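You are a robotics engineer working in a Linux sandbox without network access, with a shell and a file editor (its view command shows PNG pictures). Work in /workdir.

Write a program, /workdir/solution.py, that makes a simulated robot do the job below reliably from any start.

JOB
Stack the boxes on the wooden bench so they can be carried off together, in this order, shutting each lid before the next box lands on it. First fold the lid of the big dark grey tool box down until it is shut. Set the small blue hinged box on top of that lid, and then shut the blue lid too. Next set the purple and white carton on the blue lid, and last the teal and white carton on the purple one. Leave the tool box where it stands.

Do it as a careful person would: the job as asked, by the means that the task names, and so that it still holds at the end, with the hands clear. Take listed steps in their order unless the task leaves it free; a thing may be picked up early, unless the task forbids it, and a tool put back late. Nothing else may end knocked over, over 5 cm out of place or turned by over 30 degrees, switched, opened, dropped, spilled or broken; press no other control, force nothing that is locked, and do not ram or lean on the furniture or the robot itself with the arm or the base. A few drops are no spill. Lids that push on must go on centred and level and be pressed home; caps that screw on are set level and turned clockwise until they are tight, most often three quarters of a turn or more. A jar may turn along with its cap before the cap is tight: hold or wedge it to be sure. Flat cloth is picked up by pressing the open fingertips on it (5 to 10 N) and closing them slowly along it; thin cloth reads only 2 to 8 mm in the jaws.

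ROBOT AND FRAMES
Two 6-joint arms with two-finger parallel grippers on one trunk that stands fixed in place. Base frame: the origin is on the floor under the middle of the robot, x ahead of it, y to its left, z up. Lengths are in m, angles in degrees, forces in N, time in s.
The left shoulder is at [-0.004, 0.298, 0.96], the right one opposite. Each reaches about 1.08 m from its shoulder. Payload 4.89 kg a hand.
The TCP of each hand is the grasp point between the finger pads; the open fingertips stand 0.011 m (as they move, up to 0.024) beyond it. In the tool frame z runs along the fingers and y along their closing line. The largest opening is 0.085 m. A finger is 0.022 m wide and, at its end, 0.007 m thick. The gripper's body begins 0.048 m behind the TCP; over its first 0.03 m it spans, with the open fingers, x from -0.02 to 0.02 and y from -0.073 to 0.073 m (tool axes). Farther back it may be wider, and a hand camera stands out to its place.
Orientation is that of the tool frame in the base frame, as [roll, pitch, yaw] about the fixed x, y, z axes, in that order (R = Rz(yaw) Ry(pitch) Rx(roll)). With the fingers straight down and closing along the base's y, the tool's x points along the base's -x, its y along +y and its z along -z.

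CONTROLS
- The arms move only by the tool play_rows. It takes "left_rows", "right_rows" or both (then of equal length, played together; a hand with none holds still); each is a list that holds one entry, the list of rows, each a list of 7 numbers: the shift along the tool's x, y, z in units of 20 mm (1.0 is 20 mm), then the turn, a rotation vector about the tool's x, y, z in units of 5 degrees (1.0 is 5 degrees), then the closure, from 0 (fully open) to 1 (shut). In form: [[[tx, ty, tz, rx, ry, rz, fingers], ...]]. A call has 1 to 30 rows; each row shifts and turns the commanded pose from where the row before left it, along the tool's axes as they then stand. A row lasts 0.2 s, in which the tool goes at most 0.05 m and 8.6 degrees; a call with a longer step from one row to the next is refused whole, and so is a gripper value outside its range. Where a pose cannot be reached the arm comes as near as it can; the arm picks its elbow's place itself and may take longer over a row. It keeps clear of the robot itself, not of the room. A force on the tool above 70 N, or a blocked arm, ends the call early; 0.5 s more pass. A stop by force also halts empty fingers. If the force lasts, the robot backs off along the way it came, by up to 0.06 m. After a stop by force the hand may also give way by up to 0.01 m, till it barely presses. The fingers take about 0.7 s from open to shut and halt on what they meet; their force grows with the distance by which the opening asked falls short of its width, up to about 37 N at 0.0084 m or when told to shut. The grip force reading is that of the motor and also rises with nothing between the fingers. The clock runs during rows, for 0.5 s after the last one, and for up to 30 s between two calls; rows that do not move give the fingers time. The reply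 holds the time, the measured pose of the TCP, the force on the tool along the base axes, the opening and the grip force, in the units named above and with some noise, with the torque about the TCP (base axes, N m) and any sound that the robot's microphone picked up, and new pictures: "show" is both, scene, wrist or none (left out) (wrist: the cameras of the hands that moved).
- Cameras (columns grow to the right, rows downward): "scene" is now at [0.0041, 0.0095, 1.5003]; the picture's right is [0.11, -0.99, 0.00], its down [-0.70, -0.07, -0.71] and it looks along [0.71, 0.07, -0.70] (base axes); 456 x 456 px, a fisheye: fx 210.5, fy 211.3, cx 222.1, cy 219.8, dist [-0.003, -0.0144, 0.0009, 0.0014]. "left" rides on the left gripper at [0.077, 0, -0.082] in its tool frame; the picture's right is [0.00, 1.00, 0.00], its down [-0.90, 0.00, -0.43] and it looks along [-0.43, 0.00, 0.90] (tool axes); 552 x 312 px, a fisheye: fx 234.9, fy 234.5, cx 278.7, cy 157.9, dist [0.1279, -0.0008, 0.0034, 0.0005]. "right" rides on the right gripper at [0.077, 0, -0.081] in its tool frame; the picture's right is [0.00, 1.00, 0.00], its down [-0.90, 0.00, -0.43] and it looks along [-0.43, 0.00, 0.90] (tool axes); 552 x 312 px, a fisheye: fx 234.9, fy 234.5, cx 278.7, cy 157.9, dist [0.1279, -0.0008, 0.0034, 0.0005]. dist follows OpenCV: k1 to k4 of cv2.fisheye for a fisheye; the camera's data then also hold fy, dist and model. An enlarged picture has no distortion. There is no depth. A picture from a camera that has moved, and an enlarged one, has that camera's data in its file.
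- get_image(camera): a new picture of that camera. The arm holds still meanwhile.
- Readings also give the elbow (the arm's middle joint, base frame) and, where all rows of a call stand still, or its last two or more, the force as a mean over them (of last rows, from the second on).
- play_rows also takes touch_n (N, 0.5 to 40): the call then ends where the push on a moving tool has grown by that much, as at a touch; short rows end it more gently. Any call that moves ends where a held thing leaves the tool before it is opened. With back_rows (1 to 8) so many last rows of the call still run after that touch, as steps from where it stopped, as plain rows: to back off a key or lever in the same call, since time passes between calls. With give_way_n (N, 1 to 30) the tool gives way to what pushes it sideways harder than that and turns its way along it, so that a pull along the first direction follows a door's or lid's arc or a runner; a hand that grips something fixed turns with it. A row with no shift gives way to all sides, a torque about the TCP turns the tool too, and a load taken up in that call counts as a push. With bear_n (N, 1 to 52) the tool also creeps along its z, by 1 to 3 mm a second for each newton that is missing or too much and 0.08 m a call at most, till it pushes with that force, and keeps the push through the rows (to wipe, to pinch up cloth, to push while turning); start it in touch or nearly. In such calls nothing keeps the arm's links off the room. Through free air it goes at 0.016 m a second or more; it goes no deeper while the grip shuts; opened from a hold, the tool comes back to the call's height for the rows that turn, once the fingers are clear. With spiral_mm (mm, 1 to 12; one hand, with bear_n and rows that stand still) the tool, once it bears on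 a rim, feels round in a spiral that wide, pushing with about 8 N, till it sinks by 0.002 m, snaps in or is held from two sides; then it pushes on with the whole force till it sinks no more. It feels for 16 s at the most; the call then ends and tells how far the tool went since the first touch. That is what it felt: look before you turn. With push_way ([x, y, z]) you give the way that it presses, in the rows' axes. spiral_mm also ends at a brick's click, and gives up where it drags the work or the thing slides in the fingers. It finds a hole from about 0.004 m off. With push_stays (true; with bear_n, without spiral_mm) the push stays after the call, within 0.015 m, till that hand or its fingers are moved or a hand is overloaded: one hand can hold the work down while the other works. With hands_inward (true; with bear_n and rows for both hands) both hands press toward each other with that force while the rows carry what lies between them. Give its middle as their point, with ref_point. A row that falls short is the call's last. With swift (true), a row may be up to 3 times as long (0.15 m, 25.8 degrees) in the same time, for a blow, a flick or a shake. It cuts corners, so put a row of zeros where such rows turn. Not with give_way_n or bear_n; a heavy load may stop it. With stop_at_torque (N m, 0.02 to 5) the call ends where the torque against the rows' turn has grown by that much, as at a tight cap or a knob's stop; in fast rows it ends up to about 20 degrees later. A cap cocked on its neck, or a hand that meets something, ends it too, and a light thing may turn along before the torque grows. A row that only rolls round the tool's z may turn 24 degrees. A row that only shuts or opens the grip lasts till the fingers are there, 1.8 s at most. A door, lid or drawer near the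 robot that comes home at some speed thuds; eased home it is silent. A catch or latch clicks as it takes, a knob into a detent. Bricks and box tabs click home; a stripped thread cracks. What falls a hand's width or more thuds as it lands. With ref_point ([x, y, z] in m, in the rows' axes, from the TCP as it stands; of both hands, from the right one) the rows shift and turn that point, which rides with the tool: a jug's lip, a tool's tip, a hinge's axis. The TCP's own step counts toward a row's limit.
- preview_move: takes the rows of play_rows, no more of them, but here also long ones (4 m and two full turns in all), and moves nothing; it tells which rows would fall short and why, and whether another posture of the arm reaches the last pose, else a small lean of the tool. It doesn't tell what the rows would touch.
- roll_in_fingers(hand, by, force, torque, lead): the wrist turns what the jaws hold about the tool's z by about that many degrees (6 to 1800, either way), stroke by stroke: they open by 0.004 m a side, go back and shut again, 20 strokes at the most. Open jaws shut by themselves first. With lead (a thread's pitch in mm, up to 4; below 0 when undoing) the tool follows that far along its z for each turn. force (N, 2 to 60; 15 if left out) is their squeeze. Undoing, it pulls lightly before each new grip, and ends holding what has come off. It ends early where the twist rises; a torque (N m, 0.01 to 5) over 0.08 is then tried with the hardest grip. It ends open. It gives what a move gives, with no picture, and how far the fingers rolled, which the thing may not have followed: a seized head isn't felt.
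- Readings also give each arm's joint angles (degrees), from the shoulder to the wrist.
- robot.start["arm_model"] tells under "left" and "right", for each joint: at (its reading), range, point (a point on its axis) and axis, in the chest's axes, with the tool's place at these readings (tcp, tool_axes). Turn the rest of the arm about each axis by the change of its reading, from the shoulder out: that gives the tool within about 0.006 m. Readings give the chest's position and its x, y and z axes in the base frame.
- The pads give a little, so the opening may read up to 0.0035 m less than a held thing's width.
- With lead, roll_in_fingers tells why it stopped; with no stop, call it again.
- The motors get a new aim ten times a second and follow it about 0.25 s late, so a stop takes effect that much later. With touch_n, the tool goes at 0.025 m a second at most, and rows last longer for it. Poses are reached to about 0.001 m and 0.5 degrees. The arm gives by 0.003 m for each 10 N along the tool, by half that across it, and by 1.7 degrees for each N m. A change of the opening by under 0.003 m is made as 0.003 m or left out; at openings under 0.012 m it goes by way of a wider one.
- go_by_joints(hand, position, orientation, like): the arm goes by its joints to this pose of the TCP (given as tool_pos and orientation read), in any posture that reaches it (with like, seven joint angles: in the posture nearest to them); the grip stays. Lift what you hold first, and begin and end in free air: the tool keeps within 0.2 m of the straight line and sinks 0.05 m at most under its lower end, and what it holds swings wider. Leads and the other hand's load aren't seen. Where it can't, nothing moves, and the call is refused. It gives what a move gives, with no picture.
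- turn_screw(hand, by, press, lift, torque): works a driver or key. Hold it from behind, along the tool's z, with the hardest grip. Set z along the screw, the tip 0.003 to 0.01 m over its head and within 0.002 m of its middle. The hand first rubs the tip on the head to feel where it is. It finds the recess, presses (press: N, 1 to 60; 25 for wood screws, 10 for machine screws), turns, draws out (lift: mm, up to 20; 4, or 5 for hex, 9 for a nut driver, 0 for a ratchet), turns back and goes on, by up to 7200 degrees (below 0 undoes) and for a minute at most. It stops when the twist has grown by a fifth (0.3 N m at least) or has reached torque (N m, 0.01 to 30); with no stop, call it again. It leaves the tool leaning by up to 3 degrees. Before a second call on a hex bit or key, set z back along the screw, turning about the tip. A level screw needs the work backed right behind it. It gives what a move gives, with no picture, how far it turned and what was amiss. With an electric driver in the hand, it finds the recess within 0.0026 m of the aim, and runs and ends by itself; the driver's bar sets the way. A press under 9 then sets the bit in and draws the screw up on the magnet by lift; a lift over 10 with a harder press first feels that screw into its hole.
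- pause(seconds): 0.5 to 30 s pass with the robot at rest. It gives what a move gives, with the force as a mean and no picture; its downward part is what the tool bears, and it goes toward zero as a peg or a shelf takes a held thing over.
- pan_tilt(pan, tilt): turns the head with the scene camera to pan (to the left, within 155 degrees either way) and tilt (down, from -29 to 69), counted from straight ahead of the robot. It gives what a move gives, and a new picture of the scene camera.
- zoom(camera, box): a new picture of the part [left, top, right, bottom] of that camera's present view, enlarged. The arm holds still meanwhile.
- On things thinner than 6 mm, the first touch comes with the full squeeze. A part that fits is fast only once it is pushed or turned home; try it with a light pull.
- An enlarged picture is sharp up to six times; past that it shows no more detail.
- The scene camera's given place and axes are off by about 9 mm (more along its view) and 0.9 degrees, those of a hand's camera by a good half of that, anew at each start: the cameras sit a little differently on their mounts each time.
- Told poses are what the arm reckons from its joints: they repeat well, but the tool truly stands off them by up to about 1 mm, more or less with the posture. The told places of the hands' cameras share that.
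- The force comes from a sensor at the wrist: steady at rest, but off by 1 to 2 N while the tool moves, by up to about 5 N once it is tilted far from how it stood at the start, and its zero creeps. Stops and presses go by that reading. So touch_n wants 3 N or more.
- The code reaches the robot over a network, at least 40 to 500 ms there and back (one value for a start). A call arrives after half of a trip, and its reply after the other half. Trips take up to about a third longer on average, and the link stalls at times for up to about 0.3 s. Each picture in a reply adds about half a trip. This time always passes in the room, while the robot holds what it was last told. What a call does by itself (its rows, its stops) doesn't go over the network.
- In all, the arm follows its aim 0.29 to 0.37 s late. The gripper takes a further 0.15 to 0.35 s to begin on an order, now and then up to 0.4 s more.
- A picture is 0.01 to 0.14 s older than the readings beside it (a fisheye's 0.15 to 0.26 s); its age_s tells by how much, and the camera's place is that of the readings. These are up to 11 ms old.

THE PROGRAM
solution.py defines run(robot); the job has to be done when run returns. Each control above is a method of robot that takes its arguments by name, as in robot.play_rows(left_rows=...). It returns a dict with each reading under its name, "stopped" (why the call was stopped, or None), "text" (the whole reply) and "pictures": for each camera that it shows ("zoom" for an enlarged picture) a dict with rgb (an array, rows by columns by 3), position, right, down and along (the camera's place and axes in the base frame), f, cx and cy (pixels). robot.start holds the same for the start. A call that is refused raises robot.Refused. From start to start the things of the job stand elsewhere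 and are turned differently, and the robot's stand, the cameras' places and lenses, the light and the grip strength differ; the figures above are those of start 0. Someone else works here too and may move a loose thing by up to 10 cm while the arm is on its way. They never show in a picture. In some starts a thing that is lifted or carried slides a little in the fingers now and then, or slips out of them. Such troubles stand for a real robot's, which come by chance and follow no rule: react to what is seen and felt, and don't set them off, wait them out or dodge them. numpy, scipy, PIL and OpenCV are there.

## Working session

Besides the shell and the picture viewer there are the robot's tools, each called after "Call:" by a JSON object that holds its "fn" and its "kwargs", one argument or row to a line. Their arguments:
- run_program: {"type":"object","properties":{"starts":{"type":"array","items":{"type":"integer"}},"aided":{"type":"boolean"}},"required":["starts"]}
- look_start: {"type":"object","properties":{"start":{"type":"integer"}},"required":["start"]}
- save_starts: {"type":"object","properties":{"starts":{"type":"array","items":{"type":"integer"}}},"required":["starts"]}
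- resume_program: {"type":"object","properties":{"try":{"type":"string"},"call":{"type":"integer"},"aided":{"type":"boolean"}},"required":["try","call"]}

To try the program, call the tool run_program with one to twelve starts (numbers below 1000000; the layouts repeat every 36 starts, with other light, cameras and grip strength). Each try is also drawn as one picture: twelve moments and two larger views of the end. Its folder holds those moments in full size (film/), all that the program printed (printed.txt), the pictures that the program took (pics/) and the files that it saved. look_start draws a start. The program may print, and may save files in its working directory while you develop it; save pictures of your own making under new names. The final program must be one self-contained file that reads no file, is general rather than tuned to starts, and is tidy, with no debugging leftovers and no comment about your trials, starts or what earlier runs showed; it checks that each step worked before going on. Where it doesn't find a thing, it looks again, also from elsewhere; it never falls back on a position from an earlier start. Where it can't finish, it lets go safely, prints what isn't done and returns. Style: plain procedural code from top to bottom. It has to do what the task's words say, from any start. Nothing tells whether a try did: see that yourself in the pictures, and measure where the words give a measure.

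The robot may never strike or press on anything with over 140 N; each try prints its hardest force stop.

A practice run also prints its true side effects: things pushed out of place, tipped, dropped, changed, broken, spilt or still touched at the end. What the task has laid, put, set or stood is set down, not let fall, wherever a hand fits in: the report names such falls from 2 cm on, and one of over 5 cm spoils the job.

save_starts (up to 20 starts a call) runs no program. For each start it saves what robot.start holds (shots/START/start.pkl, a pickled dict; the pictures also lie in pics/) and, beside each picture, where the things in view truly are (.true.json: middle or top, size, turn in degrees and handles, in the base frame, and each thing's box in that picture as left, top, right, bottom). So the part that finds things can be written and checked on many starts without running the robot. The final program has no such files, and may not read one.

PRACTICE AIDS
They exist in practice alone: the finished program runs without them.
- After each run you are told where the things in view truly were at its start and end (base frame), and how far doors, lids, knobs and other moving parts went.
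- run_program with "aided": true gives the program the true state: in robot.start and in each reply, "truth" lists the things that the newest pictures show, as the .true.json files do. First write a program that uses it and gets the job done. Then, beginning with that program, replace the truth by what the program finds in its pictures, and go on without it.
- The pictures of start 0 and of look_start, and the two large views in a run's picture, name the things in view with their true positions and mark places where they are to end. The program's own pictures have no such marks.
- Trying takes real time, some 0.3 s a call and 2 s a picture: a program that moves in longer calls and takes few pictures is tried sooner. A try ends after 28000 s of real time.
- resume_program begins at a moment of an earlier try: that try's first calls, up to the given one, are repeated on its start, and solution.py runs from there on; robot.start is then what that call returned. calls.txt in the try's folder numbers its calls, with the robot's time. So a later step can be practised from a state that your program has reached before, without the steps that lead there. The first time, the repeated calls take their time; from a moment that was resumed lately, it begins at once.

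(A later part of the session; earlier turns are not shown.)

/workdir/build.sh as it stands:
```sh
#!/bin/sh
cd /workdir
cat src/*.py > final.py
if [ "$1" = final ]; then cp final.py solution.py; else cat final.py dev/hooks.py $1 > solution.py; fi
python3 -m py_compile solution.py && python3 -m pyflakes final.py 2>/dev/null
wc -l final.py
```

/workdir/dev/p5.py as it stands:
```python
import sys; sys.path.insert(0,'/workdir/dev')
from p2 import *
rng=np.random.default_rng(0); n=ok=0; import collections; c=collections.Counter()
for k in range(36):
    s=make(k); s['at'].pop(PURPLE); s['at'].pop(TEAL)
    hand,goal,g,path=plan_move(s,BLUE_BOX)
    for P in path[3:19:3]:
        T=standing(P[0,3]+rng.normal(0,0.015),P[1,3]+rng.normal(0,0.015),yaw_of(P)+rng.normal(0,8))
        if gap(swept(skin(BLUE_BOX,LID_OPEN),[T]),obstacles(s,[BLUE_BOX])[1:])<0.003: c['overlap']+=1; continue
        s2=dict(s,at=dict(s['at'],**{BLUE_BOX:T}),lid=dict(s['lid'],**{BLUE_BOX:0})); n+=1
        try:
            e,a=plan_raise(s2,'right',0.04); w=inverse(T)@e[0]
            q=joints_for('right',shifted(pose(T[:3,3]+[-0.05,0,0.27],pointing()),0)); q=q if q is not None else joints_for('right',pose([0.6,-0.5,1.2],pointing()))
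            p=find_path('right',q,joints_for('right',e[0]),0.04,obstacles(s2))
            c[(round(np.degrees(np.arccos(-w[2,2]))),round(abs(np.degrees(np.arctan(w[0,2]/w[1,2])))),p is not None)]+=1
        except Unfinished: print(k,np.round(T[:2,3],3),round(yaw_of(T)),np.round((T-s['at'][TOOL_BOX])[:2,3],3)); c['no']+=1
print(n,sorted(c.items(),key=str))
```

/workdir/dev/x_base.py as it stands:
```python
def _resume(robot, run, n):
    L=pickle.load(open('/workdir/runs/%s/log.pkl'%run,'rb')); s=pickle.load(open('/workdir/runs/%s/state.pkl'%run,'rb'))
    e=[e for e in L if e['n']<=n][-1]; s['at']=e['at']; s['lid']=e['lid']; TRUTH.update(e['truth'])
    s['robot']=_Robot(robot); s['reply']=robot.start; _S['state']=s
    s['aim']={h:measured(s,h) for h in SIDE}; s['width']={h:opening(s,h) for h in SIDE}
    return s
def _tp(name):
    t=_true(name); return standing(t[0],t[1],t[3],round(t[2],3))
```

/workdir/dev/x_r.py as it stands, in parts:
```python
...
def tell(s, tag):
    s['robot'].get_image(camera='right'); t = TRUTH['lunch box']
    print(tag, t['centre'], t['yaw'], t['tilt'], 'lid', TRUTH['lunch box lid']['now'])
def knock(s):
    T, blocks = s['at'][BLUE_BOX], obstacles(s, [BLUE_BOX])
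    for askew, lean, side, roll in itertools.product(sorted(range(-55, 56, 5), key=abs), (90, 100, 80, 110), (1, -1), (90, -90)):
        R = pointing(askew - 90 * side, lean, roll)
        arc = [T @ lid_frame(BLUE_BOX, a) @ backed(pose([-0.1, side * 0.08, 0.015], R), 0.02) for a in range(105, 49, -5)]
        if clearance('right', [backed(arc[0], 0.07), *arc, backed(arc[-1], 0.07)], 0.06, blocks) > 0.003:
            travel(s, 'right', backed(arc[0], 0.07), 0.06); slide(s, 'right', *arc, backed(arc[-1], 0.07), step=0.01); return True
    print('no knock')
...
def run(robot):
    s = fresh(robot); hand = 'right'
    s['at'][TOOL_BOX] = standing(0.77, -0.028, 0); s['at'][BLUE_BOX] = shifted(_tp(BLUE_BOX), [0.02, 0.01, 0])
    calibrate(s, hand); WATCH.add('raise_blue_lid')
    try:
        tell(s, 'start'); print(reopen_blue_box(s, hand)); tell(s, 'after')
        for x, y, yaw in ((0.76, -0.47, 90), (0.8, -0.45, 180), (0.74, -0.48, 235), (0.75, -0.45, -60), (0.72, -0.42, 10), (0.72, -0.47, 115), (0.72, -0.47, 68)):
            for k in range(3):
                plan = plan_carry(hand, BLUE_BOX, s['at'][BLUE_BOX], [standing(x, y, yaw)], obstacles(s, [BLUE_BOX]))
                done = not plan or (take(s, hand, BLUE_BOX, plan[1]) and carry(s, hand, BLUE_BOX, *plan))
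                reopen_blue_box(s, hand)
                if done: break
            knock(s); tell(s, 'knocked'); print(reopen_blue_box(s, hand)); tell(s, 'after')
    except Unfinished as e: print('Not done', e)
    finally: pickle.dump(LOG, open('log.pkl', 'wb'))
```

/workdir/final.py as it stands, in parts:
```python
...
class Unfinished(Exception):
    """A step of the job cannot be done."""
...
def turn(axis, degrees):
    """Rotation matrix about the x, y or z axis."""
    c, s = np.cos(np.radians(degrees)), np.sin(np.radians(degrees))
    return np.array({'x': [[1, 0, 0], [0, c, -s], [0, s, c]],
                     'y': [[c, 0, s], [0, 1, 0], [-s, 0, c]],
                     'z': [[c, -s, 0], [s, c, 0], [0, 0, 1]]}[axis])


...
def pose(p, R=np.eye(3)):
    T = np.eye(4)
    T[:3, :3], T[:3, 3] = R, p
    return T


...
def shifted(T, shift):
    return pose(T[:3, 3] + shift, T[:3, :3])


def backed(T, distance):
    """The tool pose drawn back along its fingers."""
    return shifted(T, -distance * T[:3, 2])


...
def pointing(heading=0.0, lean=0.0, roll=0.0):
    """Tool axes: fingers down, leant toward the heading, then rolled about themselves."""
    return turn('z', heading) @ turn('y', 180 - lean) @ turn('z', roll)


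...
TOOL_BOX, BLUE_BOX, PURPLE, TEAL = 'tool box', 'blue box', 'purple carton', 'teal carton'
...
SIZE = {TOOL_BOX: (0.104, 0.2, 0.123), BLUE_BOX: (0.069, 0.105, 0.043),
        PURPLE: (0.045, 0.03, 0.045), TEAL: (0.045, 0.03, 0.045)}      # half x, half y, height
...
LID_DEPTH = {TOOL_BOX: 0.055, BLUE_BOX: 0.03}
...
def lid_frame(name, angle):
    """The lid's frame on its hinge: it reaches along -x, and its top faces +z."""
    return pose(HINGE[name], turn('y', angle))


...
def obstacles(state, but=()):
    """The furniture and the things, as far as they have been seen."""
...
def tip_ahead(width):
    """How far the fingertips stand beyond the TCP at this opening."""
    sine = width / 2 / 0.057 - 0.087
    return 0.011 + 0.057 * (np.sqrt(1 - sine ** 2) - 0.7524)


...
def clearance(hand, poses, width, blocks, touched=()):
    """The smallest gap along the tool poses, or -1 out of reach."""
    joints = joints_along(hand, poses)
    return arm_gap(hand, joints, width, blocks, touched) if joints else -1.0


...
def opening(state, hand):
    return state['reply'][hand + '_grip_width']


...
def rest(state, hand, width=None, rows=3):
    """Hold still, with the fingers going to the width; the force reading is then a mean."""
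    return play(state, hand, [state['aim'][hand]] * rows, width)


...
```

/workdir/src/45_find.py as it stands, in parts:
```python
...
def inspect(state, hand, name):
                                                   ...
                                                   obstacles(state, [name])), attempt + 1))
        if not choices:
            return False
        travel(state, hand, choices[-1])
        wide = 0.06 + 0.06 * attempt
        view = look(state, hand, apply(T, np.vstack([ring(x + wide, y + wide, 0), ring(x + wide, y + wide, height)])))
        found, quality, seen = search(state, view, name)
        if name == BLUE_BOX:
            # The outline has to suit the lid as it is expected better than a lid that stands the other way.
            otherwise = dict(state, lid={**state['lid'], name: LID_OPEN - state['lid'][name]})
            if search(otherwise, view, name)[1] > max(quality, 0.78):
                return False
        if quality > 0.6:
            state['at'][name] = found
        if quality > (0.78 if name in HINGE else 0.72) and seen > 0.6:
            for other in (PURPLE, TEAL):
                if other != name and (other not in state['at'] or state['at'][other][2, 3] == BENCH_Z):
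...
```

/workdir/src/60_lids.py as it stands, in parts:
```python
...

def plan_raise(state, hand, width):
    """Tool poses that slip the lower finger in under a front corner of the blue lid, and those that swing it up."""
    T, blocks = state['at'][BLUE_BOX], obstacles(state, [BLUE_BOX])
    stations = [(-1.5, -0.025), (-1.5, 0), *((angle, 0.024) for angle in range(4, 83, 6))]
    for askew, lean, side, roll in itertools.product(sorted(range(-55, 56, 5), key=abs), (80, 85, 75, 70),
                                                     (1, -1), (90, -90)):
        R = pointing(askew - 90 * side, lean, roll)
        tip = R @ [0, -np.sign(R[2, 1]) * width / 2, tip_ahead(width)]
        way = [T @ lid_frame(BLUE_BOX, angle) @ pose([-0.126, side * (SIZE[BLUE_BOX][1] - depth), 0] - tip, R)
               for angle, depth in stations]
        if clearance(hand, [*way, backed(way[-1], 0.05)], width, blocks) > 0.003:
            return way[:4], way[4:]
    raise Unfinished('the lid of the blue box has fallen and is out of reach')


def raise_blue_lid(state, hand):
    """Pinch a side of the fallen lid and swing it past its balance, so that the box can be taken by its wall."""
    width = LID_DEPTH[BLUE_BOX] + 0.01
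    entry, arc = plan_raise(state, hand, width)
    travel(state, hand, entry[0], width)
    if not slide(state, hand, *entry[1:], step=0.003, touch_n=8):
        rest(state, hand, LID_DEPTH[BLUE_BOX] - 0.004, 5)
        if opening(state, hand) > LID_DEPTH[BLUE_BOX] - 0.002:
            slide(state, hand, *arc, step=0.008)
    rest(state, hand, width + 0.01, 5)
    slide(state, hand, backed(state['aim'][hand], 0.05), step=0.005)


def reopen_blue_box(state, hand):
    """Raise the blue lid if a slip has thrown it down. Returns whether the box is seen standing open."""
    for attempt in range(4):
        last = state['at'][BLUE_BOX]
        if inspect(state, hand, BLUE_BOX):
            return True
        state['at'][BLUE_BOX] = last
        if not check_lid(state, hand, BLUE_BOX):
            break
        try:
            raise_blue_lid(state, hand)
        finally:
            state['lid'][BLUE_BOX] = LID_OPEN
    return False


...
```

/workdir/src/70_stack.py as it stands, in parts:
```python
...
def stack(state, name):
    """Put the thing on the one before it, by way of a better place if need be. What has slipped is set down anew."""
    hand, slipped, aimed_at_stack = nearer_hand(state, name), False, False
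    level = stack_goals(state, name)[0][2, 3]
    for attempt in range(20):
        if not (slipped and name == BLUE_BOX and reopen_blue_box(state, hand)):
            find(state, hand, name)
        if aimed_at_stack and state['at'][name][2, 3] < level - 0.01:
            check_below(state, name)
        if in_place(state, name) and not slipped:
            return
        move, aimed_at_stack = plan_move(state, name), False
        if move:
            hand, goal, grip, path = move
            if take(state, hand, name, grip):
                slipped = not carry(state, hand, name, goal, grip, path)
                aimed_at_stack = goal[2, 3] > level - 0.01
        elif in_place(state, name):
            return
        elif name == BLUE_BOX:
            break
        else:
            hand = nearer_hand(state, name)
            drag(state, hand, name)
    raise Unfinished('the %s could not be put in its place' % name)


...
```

```bash
cd /workdir && python3 - <<'E'
s=open('src/60_lids.py').read()
s=s.replace("pose([-0.126, side * (SIZE[BLUE_BOX][1] - depth), 0] - tip, R)","pose([-0.112, side * (SIZE[BLUE_BOX][1] - depth), 0] - tip, R)")
s=s.replace("slip the lower finger in under a front corner of the blue lid","slip the lower finger in under a side of the blue lid")
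s=s.replace("""        rest(state, hand, LID_DEPTH[BLUE_BOX] - 0.004, 5)
        if opening(state, hand) > LID_DEPTH[BLUE_BOX] - 0.002:
""","""        rest(state, hand, 0.018, 5)
        if opening(state, hand) > 0.02:
""")
open('src/60_lids.py','w').write(s)
s=open('dev/x_r.py').read()
s=s.replace("""                reopen_blue_box(s, hand)
""","""                if not reopen_blue_box(s, hand): return
""").replace("knock(s); tell(s, 'knocked'); print(reopen_blue_box(s, hand)); tell(s, 'after')","knock(s); tell(s, 'knocked'); ok = reopen_blue_box(s, hand); tell(s, 'after %s' % ok)\n            if not ok: return")
open('dev/x_r.py','w').write(s)
E
./build.sh "dev/x_base.py dev/x_r.py"
```

```text
1398 final.py
```

Call:
{"fn": "resume_program", "kwargs": {
  "try": "044_start1011",
  "call": 91,
  "aided": true
}}

```text
start 1011: the program ran to its end; ended at 470 s after 93 calls; force stops 0; side effects: none; picture: runs/053_start1011/film.png
truly, at the start (base frame, m): second tool box lid middle [0.945, -0.028, 1.117], turned to 105.0 degrees (shut 0.0, open 105.0); lunch box middle [0.778, -0.592, 0.921], turned 29.0 degrees; lunch box lid middle [0.724, -0.494, 1.01], turned to 105.0 degrees (shut 0.0, open 105.0); staple carton middle [0.66, 0.469, 0.922], turned -128.0 degrees; anchor carton middle [0.698, 0.236, 0.922], turned 14.0 degrees
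truly, at the end (base frame, m): second tool box lid middle [0.769, -0.028, 1.067], turned to -0.0 degrees (shut 0.0, open 105.0); lunch box middle [0.797, -0.454, 0.922], turned 89.0 degrees; lunch box lid middle [0.799, -0.454, 0.97], turned to 2.6 degrees (shut 0.0, open 105.0); staple carton middle [0.66, 0.469, 0.922], turned -128.0 degrees; anchor carton middle [0.698, 0.236, 0.922], turned 14.0 degrees; top fitting chest drawer middle [1.066, -0.5, 1.18], slid to 0.0 (shut 0.0, open 0.215); second fitting chest drawer middle [1.066, -0.5, 1.111], slid to 0.0 (shut 0.0, open 0.215); third fitting chest drawer middle [1.066, -0.5, 1.041], slid to 0.0 (shut 0.0, open 0.215); bottom fitting chest drawer middle [1.062, -0.5, 0.959], slid to 0.0 (shut 0.0, open 0.215)
truly, parts that move: second tool box lid turns from 0 (shut) to 105 (open) degrees: 105 at the start, -0 to 105 on the way, -0 at the end; lunch box lid turns from 0 (shut) to 105 (open) degrees: 105 at the start, 2.6 to 105 on the way, 2.6 at the end; top fitting chest drawer slides from 0 (shut) to 215 (open) mm: 0 at the start, 0 to 0 on the way, 0 at the end; second fitting chest drawer slides from 0 (shut) to 215 (open) mm: 0 at the start, 0 to 0 on the way, 0 at the end; third fitting chest drawer slides from 0 (shut) to 215 (open) mm: 0 at the start, 0 to 0 on the way, 0 at the end; bottom fitting chest drawer slides from 0 (shut) to 215 (open) mm: 0 at the start, 0 to 0 on the way, 0 at the end
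start [0.754, -0.472, 0.922] 40.0 0 lid 2.6
  raise [ 0.41 -0.85 -0.33] (0.753 -0.472 0.900 129) err -0.6 0.4 -0.5 yaw -0.9 tilt 0/0
True
after [0.773, -0.46, 0.922] 40.0 0 lid 105.0
knocked [0.757, -0.47, 0.921] -1.0 0 lid 2.6
  raise [ 0.   -0.98 -0.17] (0.758 -0.472 0.900 88) err 1.1 -1.6 0.5 yaw -0.5 tilt 0/0
after True [0.783, -0.473, 0.922] -1.0 0 lid 105.0
knocked [0.797, -0.454, 0.922] 89.0 0 lid 2.6
Not done the lid of the blue box has fallen and is out of reach
```

```bash
cd /workdir && python3 - <<'E'
s=open('src/60_lids.py').read()
a=s.index('def plan_raise'); b=s.index('def raise_blue_lid')
new='''def plan_raise(state, hand, width):
    """Tool poses that slip the lower finger in under a front corner of the blue lid, and those that swing it up."""
    T, blocks = state['at'][BLUE_BOX], obstacles(state, [BLUE_BOX])
    stations = [(-1.5, 0.05), (-1.5, 0.024), *((angle, 0) for angle in range(4, 83, 6))]
    headings = sorted(range(-20, 111, 5), key=lambda heading: abs(heading - 45))
    for lean, heading, side, roll in itertools.product((80, 85, 75, 70), headings, (1, -1), (90, -90)):
        R, inward = pointing(-side * heading, lean, roll), turn('z', -side * heading)[:, 0]
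        deepest = pose([-0.118, side * 0.083, 0] - R @ [0, -np.sign(R[2, 1]) * width / 2, tip_ahead(width)], R)
        way = [T @ lid_frame(BLUE_BOX, angle) @ shifted(deepest, -inward * short) for angle, short in stations]
        if clearance(hand, [*way, backed(way[-1], 0.05)], width, blocks) > 0.003:
            return way[:4], way[4:]
    raise Unfinished('the lid of the blue box has fallen and is out of reach')


'''
s=s[:a]+new+s[b:]
s=s.replace("Pinch a side of the fallen lid and","Pinch the fallen lid and")
open('src/60_lids.py','w').write(s)
E
sed -i 's/round(abs(np.degrees(np.arctan(w\[0,2\]\/w\[1,2\]))))/round(abs(np.degrees(np.arctan2(w[1,2],w[0,2])))\/20)*20/' dev/p5.py; ./build.sh final; python3 dev/p5.py | tail; ./build.sh "dev/x_base.py dev/x_r.py"
```

```text
1397 final.py
2 [ 0.678 -0.428] -119 [-0.108 -0.528]
14 [ 0.645 -0.431] -137 [-0.112 -0.481]
14 [ 0.644 -0.438] -121 [-0.113 -0.488]
16 [ 0.868 -0.263] -147 [ 0.048 -0.369]
22 [ 0.851 -0.288] -163 [ 0.086 -0.388]
25 [ 0.669 -0.322] -139 [-0.051 -0.389]
25 [ 0.665 -0.33 ] -112 [-0.055 -0.397]
31 [ 0.736 -0.421] -142 [ 0.058 -0.521]
34 [ 0.769 -0.41 ] -142 [ 0.048 -0.51 ]
151 [('no', 9), ('overlap', 56), ((69, 100, True), 1), ((70, 100, True), 1), ((71, 20, True), 2), ((71, 60, True), 1), ((74, 100, True), 1), ((75, 100, True), 1), ((80, 100, True), 6), ((80, 80, True), 12), ((81, 0, True), 2), ((81, 20, True), 18), ((81, 40, True), 72), ((81, 60, True), 24), ((86, 20, True), 1)]
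1397 final.py
```

Call:
{"fn": "resume_program", "kwargs": {
  "try": "044_start1011",
  "call": 91,
  "aided": true
}}

```text
start 1011: the program ran to its end; ended at 516 s after 115 calls; force stops 0; side effects: none; picture: runs/054_start1011/film.png
truly, at the start (base frame, m): second tool box lid middle [0.945, -0.028, 1.117], turned to 105.0 degrees (shut 0.0, open 105.0); lunch box middle [0.778, -0.592, 0.921], turned 29.0 degrees; lunch box lid middle [0.724, -0.494, 1.01], turned to 105.0 degrees (shut 0.0, open 105.0); staple carton middle [0.66, 0.469, 0.922], turned -128.0 degrees; anchor carton middle [0.698, 0.236, 0.922], turned 14.0 degrees
truly, at the end (base frame, m): second tool box lid middle [0.769, -0.028, 1.067], turned to -0.0 degrees (shut 0.0, open 105.0); lunch box middle [0.799, -0.455, 0.922], turned 89.0 degrees; lunch box lid middle [0.8, -0.455, 0.97], turned to 2.6 degrees (shut 0.0, open 105.0); staple carton middle [0.66, 0.469, 0.922], turned -128.0 degrees; anchor carton middle [0.698, 0.236, 0.922], turned 14.0 degrees; top fitting chest drawer middle [1.066, -0.5, 1.18], slid to 0.0 (shut 0.0, open 0.215); second fitting chest drawer middle [1.066, -0.5, 1.111], slid to 0.0 (shut 0.0, open 0.215); third fitting chest drawer middle [1.066, -0.5, 1.041], slid to 0.0 (shut 0.0, open 0.215); bottom fitting chest drawer middle [1.062, -0.5, 0.959], slid to 0.0 (shut 0.0, open 0.215)
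truly, parts that move: second tool box lid turns from 0 (shut) to 105 (open) degrees: 105 at the start, -0 to 105 on the way, -0 at the end; lunch box lid turns from 0 (shut) to 105 (open) degrees: 105 at the start, 2.6 to 105 on the way, 2.6 at the end; top fitting chest drawer slides from 0 (shut) to 215 (open) mm: 0 at the start, 0 to 0 on the way, 0 at the end; second fitting chest drawer slides from 0 (shut) to 215 (open) mm: 0 at the start, 0 to 0 on the way, 0 at the end; third fitting chest drawer slides from 0 (shut) to 215 (open) mm: 0 at the start, 0 to 0 on the way, 0 at the end; bottom fitting chest drawer slides from 0 (shut) to 215 (open) mm: 0 at the start, 0 to 0 on the way, 0 at the end
start [0.754, -0.472, 0.922] 40.0 0 lid 2.6
  raise [ 0.7  -0.7  -0.16] (0.753 -0.472 0.900 129) err -1.2 0.3 -0.5 yaw -0.8 tilt 0/0
True
after [0.755, -0.469, 0.922] 38.0 0 lid 105.0
knocked [0.757, -0.47, 0.922] -1.0 0 lid 2.6
  raise [ 0.93 -0.34 -0.15] (0.758 -0.472 0.900 89) err 1.1 -2.1 -0.5 yaw -0.3 tilt 0/0
after True [0.759, -0.458, 0.922] -3.0 0 lid 105.0
knocked [0.799, -0.455, 0.922] 89.0 0 lid 2.6
Not done the lid of the blue box has fallen and is out of reach
```

```bash
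cd /workdir && sed -i 's/((0.76, -0.47, 90), (0.8, -0.45, 180), (0.74, -0.48, 235)/((0.8, -0.45, 150), (0.78, -0.5, 255)/; s/(0.72, -0.47, 115), (0.72, -0.47, 68)/(0.72, -0.47, -25), (0.72, -0.47, 45), (0.82, -0.5, 70)/' dev/x_r.py && ./build.sh "dev/x_base.py dev/x_r.py"
```

```text
1397 final.py
```

Call:
{"fn": "resume_program", "kwargs": {
  "try": "044_start1011",
  "call": 91,
  "aided": true
}}

```text
start 1011: the program ran to its end; ended at 1041 s after 294 calls; force stops 0; side effects: none; picture: runs/055_start1011/film.png
truly, at the start (base frame, m): second tool box lid middle [0.945, -0.028, 1.117], turned to 105.0 degrees (shut 0.0, open 105.0); lunch box middle [0.778, -0.592, 0.921], turned 29.0 degrees; lunch box lid middle [0.724, -0.494, 1.01], turned to 105.0 degrees (shut 0.0, open 105.0); staple carton middle [0.66, 0.469, 0.922], turned -128.0 degrees; anchor carton middle [0.698, 0.236, 0.922], turned 14.0 degrees
truly, at the end (base frame, m): second tool box lid middle [0.769, -0.028, 1.067], turned to -0.0 degrees (shut 0.0, open 105.0); lunch box middle [0.816, -0.49, 0.922], turned -24.0 degrees; lunch box lid middle [0.862, -0.388, 1.01], turned to 105.0 degrees (shut 0.0, open 105.0); staple carton middle [0.66, 0.469, 0.922], turned -128.0 degrees; anchor carton middle [0.698, 0.236, 0.922], turned 14.0 degrees; top fitting chest drawer middle [1.066, -0.5, 1.18], slid to 0.0 (shut 0.0, open 0.215); second fitting chest drawer middle [1.066, -0.5, 1.111], slid to 0.0 (shut 0.0, open 0.215); third fitting chest drawer middle [1.066, -0.5, 1.041], slid to -0.0 (shut 0.0, open 0.215); bottom fitting chest drawer middle [1.062, -0.5, 0.959], slid to -0.0 (shut 0.0, open 0.215)
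truly, parts that move: second tool box lid turns from 0 (shut) to 105 (open) degrees: 105 at the start, -0 to 105 on the way, -0 at the end; lunch box lid turns from 0 (shut) to 105 (open) degrees: 105 at the start, 2.6 to 105 on the way, 105 at the end; top fitting chest drawer slides from 0 (shut) to 215 (open) mm: 0 at the start, 0 to 0 on the way, 0 at the end; second fitting chest drawer slides from 0 (shut) to 215 (open) mm: 0 at the start, 0 to 0 on the way, 0 at the end; third fitting chest drawer slides from 0 (shut) to 215 (open) mm: 0 at the start, 0 to 0 on the way, -0 at the end; bottom fitting chest drawer slides from 0 (shut) to 215 (open) mm: 0 at the start, 0 to 0 on the way, -0 at the end
start [0.754, -0.472, 0.922] 40.0 0 lid 2.6
  raise [ 0.7  -0.7  -0.16] (0.753 -0.472 0.900 129) err -1.4 0.2 -0.5 yaw -0.7 tilt 0/0
True
after [0.755, -0.469, 0.922] 38.0 0 lid 105.0
knocked [0.788, -0.49, 0.922] 57.0 0 lid 32.4
after True [0.703, -0.393, 0.922] 100.0 0 lid 105.0
knocked [0.776, -0.501, 0.922] 166.0 0 lid 2.6
  raise [ 0.57  0.81 -0.16] (0.778 -0.502 0.900 -104) err 1.8 -1.2 -0.5 yaw 0.1 tilt 0/0
after True [0.784, -0.511, 0.922] 166.0 0 lid 105.0
knocked [0.728, -0.454, 0.922] -148.0 0 lid 2.6
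  raise [ 0.76  0.63 -0.15] (0.729 -0.450 0.900 -58) err 0.6 3.6 -0.5 yaw -0.2 tilt 0/0
after True [0.73, -0.454, 0.922] -148.0 0 lid 105.0
knocked [0.717, -0.416, 0.922] -80.0 0 lid 2.6
  raise [ 0.7  -0.7  -0.16] (0.714 -0.414 0.900 10) err -2.8 2.4 -0.5 yaw 0.3 tilt 0/0
after True [0.717, -0.415, 0.922] -81.0 0 lid 105.0
knocked [0.72, -0.471, 0.922] -115.0 0 lid 2.6
  raise [ 0.81  0.56 -0.15] (0.718 -0.467 0.900 -25) err -2.2 3.9 -0.5 yaw 0.4 tilt 0/0
after True [0.721, -0.469, 0.922] -114.0 0 lid 105.0
knocked [0.713, -0.468, 0.922] -46.0 0 lid 2.6
  raise [ 0.42 -0.89 -0.16] (0.712 -0.471 0.900 44) err -1.0 -3.1 -0.5 yaw -0.0 tilt 0/0
after True [0.724, -0.472, 0.922] -46.0 0 lid 105.0
knocked [0.81, -0.494, 0.922] -23.0 0 lid 2.6
  raise [ 0.64 -0.75 -0.16] (0.811 -0.497 0.900 66) err 1.3 -3.0 -0.5 yaw -0.8 tilt 0/0
after True [0.816, -0.49, 0.922] -24.0 0 lid 105.0
```

```bash
cd /workdir && sed -n 14,34p runs/055_start1011/trace.txt | sed 's/box \[[^]]*\] [^ ]* lid [^ ]*//; s/T \[[^]]*\]//' | cut -c1-190; ls runs/055_start1011/pics | grep png | sed -n 4,16p
```

```text
 22   262    search blue box (0.757 -0.469 0.900 129) err 2.4 -0.4 -0.5 yaw 0.6 tilt 0/0 q 0.95 s 0.97 0.1s
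 22   262    search blue box (0.685 -0.434 0.900 -143) err -70.1 35.1 -0.5 yaw 89.2 tilt 0/0 q 0.82 s 1.00 0.1s
 22   262 inspect right blue box True
 26   270    fit take [  0.7545  -0.4684 128.1474] q 0.82 s 0.63
 29   277 take blue box True w 0.006 32.6 Fz 4.3 (0.756 -0.472 0.905 129) err 0.9 -4.1 4.5 yaw 0.6 tilt 2/1
 32   281    fit grip_seen [-3.6000e-03 -5.0000e-04  5.4330e-01  9.1864e+00] q 0.86 s 0.54
 32   281 in hand w 0.0027 29.2 Fz -1.8 nominal  err 1.7 -3.8 14.6 yaw -0.2 tilt 0/9 | seen  err -1.3 -2.1 15.4 yaw -0.2 tilt 1/9
 34   290 set down blue box dz 1.0 F [0.3, 0.9, 4.0] 30.8
 36   294 carried blue box True (0.801 -0.455 0.900 150) err 1.8 -4.1 -0.5 yaw -0.2 tilt 0/0
 40   304    search blue box (0.802 -0.451 0.900 150) err 2.7 0.1 -0.5 yaw 0.4 tilt 0/0 q 0.96 s 0.79 0.1s
 40   304    search blue box (0.735 -0.445 0.900 -125) err -63.7 5.7 -0.5 yaw 84.9 tilt 0/0 q 0.85 s 0.84 0.1s
 40   304 inspect right blue box True
 48   336    search blue box (0.702 -0.392 0.900 -170) err -1.2 1.1 -0.5 yaw -0.2 tilt 0/0 q 0.98 s 0.20 0.1s
 48   336    search blue box (0.693 -0.392 0.900 -170) err -9.7 1.0 -0.5 yaw 0.2 tilt 0/0 q 0.93 s 0.50 0.1s
 51   343    search blue box (0.706 -0.393 0.900 -170) err 3.3 0.3 -0.5 yaw -0.3 tilt 0/0 q 0.96 s 0.98 0.1s
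 51   343    search blue box (0.626 -0.370 0.900 -81) err -76.6 22.8 -0.5 yaw 89.2 tilt 0/0 q 0.83 s 1.00 0.1s
 51   343 inspect right blue box True
 55   351    fit take [   0.7038   -0.3913 -169.9544] q 0.80 s 0.60
 58   358 take blue box True w 0.006 33.0 Fz 4.4 (0.705 -0.392 0.905 -170) err 2.4 3.6 4.5 yaw -0.3 tilt 2/1
 61   363    fit grip_seen [-3.20000e-03 -5.20000e-03  1.46000e-01 -1.03604e+01] q 0.80 s 0.53
 61   363 in hand w 0.0027 29.7 Fz -1.6 nominal  err -2.5 4.9 14.3 yaw -0.1 tilt 0/9 | seen  err -3.3 1.8 19.6 yaw -0.1 tilt 0/9
124_zoom.png
125_right.png
129_zoom.png
132_zoom.png
143_zoom.png
144_right.png
148_zoom.png
154_zoom.png
164_zoom.png
169_right.png
173_zoom.png
177_zoom.png
178_right.png
```

View /workdir/runs/055_start1011/pics/169_right.png

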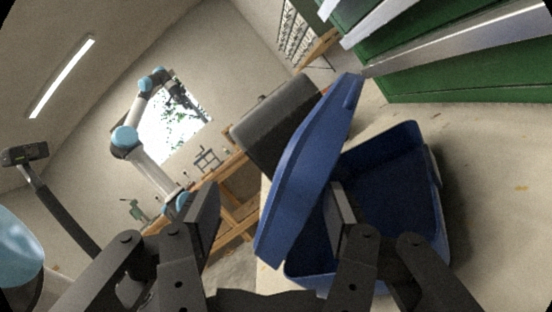

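```bash
cd /workdir && sed -n '126,146p' runs/055_start1011/calls.txt | cut -c1-80; ls runs/055_start1011/pics | grep png | tr '\n' ' '
```

```text
126 292.4 s play_rows
127 294.5 s play_rows
128 301.5 s play_rows
129 302.6 s play_rows
130 303.6 s play_rows
131 303.9 s zoom
132 311.8 s play_rows
133 316.3 s play_rows
134 322.1 s play_rows
135 322.4 s get_image
136 329.5 s play_rows
137 334.6 s play_rows
138 335.6 s play_rows
139 335.9 s zoom
140 342.4 s play_rows
141 343.4 s play_rows
142 343.6 s zoom
143 344.3 s get_image
144 350.3 s play_rows
145 351.4 s play_rows
146 351.6 s zoom
119_scene.png 120_left.png 121_right.png 124_zoom.png 125_right.png 129_zoom.png 132_zoom.png 143_zoom.png 144_right.png 148_zoom.png 154_zoom.png 164_zoom.png 169_right.png 173_zoom.png 177_zoom.png 178_right.png 181_zoom.png 188_zoom.png 198_zoom.png 201_zoom.png 206_right.png 211_zoom.png 214_zoom.png 227_zoom.png 230_zoom.png 231_right.png 234_zoom.png 241_zoom.png 249_zoom.png 254_right.png 258_zoom.png 261_zoom.png 274_zoom.png 275_right.png 278_zoom.png 284_zoom.png 293_zoom.png 297_right.png 301_zoom.png 304_zoom.png 315_zoom.png 316_right.png 319_zoom.png 325_zoom.png 334_zoom.png 338_right.png 341_zoom.png 344_zoom.png 356_zoom.png 357_right.png 360_zoom.png 367_zoom.png 375_zoom.png 378_right.png 383_zoom.png 386_zoom.png 398_zoom.png 399_right.png 402_zoom.png 408_zoom.png 416_zoom.png 421_right.png 425_zoom.png 428_zoom.png 439_zoom.png 440_right.png 
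```

```bash
cd /workdir && python3 - <<'E'
s=open('src/70_stack.py').read()
old="if not (slipped and name == BLUE_BOX and reopen_blue_box(state, hand)):"
assert old in s
s=s.replace(old,"if not (name == BLUE_BOX and name in state['at'] and see_open(state, hand)):")
open('src/70_stack.py','w').write(s)
s=open('src/60_lids.py').read()
s=s.replace('''def reopen_blue_box(state, hand):
    """Raise the blue lid if a slip has thrown it down. Returns whether the box is seen standing open."""''','''def see_open(state, hand):
    """Measure the blue box, raising its lid if that has fallen. Returns whether it is seen standing open."""''')
open('src/60_lids.py','w').write(s)
s=open('src/45_find.py').read()
s=s.replace("# The outline has to suit the lid as it is expected better than a lid that stands the other way.","# Open and shut it has a like outline, so the better fit tells how the lid stands.")
open('src/45_find.py','w').write(s)
E
./build.sh final; awk 'length>120' solution.py; sed -n '/^def plan_raise/,/^def shut_blue_box/p' solution.py
```

```text
1397 final.py
def plan_raise(state, hand, width):
    """Tool poses that slip the lower finger in under a front corner of the blue lid, and those that swing it up."""
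    T, blocks = state['at'][BLUE_BOX], obstacles(state, [BLUE_BOX])
    stations = [(-1.5, 0.05), (-1.5, 0.024), *((angle, 0) for angle in range(4, 83, 6))]
    headings = sorted(range(-20, 111, 5), key=lambda heading: abs(heading - 45))
    for lean, heading, side, roll in itertools.product((80, 85, 75, 70), headings, (1, -1), (90, -90)):
        R, inward = pointing(-side * heading, lean, roll), turn('z', -side * heading)[:, 0]
        deepest = pose([-0.118, side * 0.083, 0] - R @ [0, -np.sign(R[2, 1]) * width / 2, tip_ahead(width)], R)
        way = [T @ lid_frame(BLUE_BOX, angle) @ shifted(deepest, -inward * short) for angle, short in stations]
        if clearance(hand, [*way, backed(way[-1], 0.05)], width, blocks) > 0.003:
            return way[:4], way[4:]
    raise Unfinished('the lid of the blue box has fallen and is out of reach')


def raise_blue_lid(state, hand):
    """Pinch the fallen lid and swing it past its balance, so that the box can be taken by its wall."""
    width = LID_DEPTH[BLUE_BOX] + 0.01
    entry, arc = plan_raise(state, hand, width)
    travel(state, hand, entry[0], width)
    if not slide(state, hand, *entry[1:], step=0.003, touch_n=8):
        rest(state, hand, 0.018, 5)
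        if opening(state, hand) > 0.02:
            slide(state, hand, *arc, step=0.008)
    rest(state, hand, width + 0.01, 5)
    slide(state, hand, backed(state['aim'][hand], 0.05), step=0.005)


def see_open(state, hand):
    """Measure the blue box, raising its lid if that has fallen. Returns whether it is seen standing open."""
    for attempt in range(4):
        last = state['at'][BLUE_BOX]
        if inspect(state, hand, BLUE_BOX):
            return True
        state['at'][BLUE_BOX] = last
        if not check_lid(state, hand, BLUE_BOX):
            break
        try:
            raise_blue_lid(state, hand)
        finally:
            state['lid'][BLUE_BOX] = LID_OPEN
    return False


def shut_blue_box(state):
```

Call:
{"fn": "run_program", "kwargs": {
  "starts": [1011]
}}

```text
start 1011: the program ran to its end; ended at 425 s after 176 calls; force stops 0; side effects: none; picture: runs/056_start1011/film.png
truly, at the start (base frame, m): second tool box lid middle [0.945, -0.028, 1.117], turned to 105.0 degrees (shut 0.0, open 105.0); lunch box middle [0.778, -0.592, 0.921], turned 29.0 degrees; lunch box lid middle [0.724, -0.494, 1.01], turned to 105.0 degrees (shut 0.0, open 105.0); staple carton middle [0.66, 0.469, 0.922], turned -128.0 degrees; anchor carton middle [0.698, 0.236, 0.922], turned 14.0 degrees
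truly, at the end (base frame, m): second tool box lid middle [0.769, -0.028, 1.067], turned to -0.0 degrees (shut 0.0, open 105.0); lunch box middle [0.771, -0.189, 1.101], turned -1.0 degrees; lunch box lid middle [0.771, -0.192, 1.146], turned to -0.0 degrees (shut 0.0, open 105.0); staple carton middle [0.773, -0.181, 1.176], turned 148.0 degrees; anchor carton middle [0.773, -0.183, 1.221], turned -32.0 degrees
truly, parts that move: second tool box lid turns from 0 (shut) to 105 (open) degrees: 105 at the start, -0 to 105 on the way, -0 at the end; lunch box lid turns from 0 (shut) to 105 (open) degrees: 105 at the start, -0 to 105 on the way, -0 at the end; key blank drawer slides from 0 (shut) to 160 (open) mm: -0 at the start, -0 to -0 on the way, -0 at the end; cord cleat drawer slides from 0 (shut) to 160 (open) mm: 0 at the start, 0 to 0 on the way, 0 at the end; mending plate drawer slides from 0 (shut) to 160 (open) mm: -0 at the start, -0 to -0 on the way, -0 at the end; top fitting chest drawer slides from 0 (shut) to 215 (open) mm: 0 at the start, 0 to 0 on the way, 0 at the end; second fitting chest drawer slides from 0 (shut) to 215 (open) mm: 0 at the start, 0 to 0 on the way, 0 at the end; third fitting chest drawer slides from 0 (shut) to 215 (open) mm: 0 at the start, 0 to 0 on the way, 0 at the end
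The boxes are shut and stacked.
```

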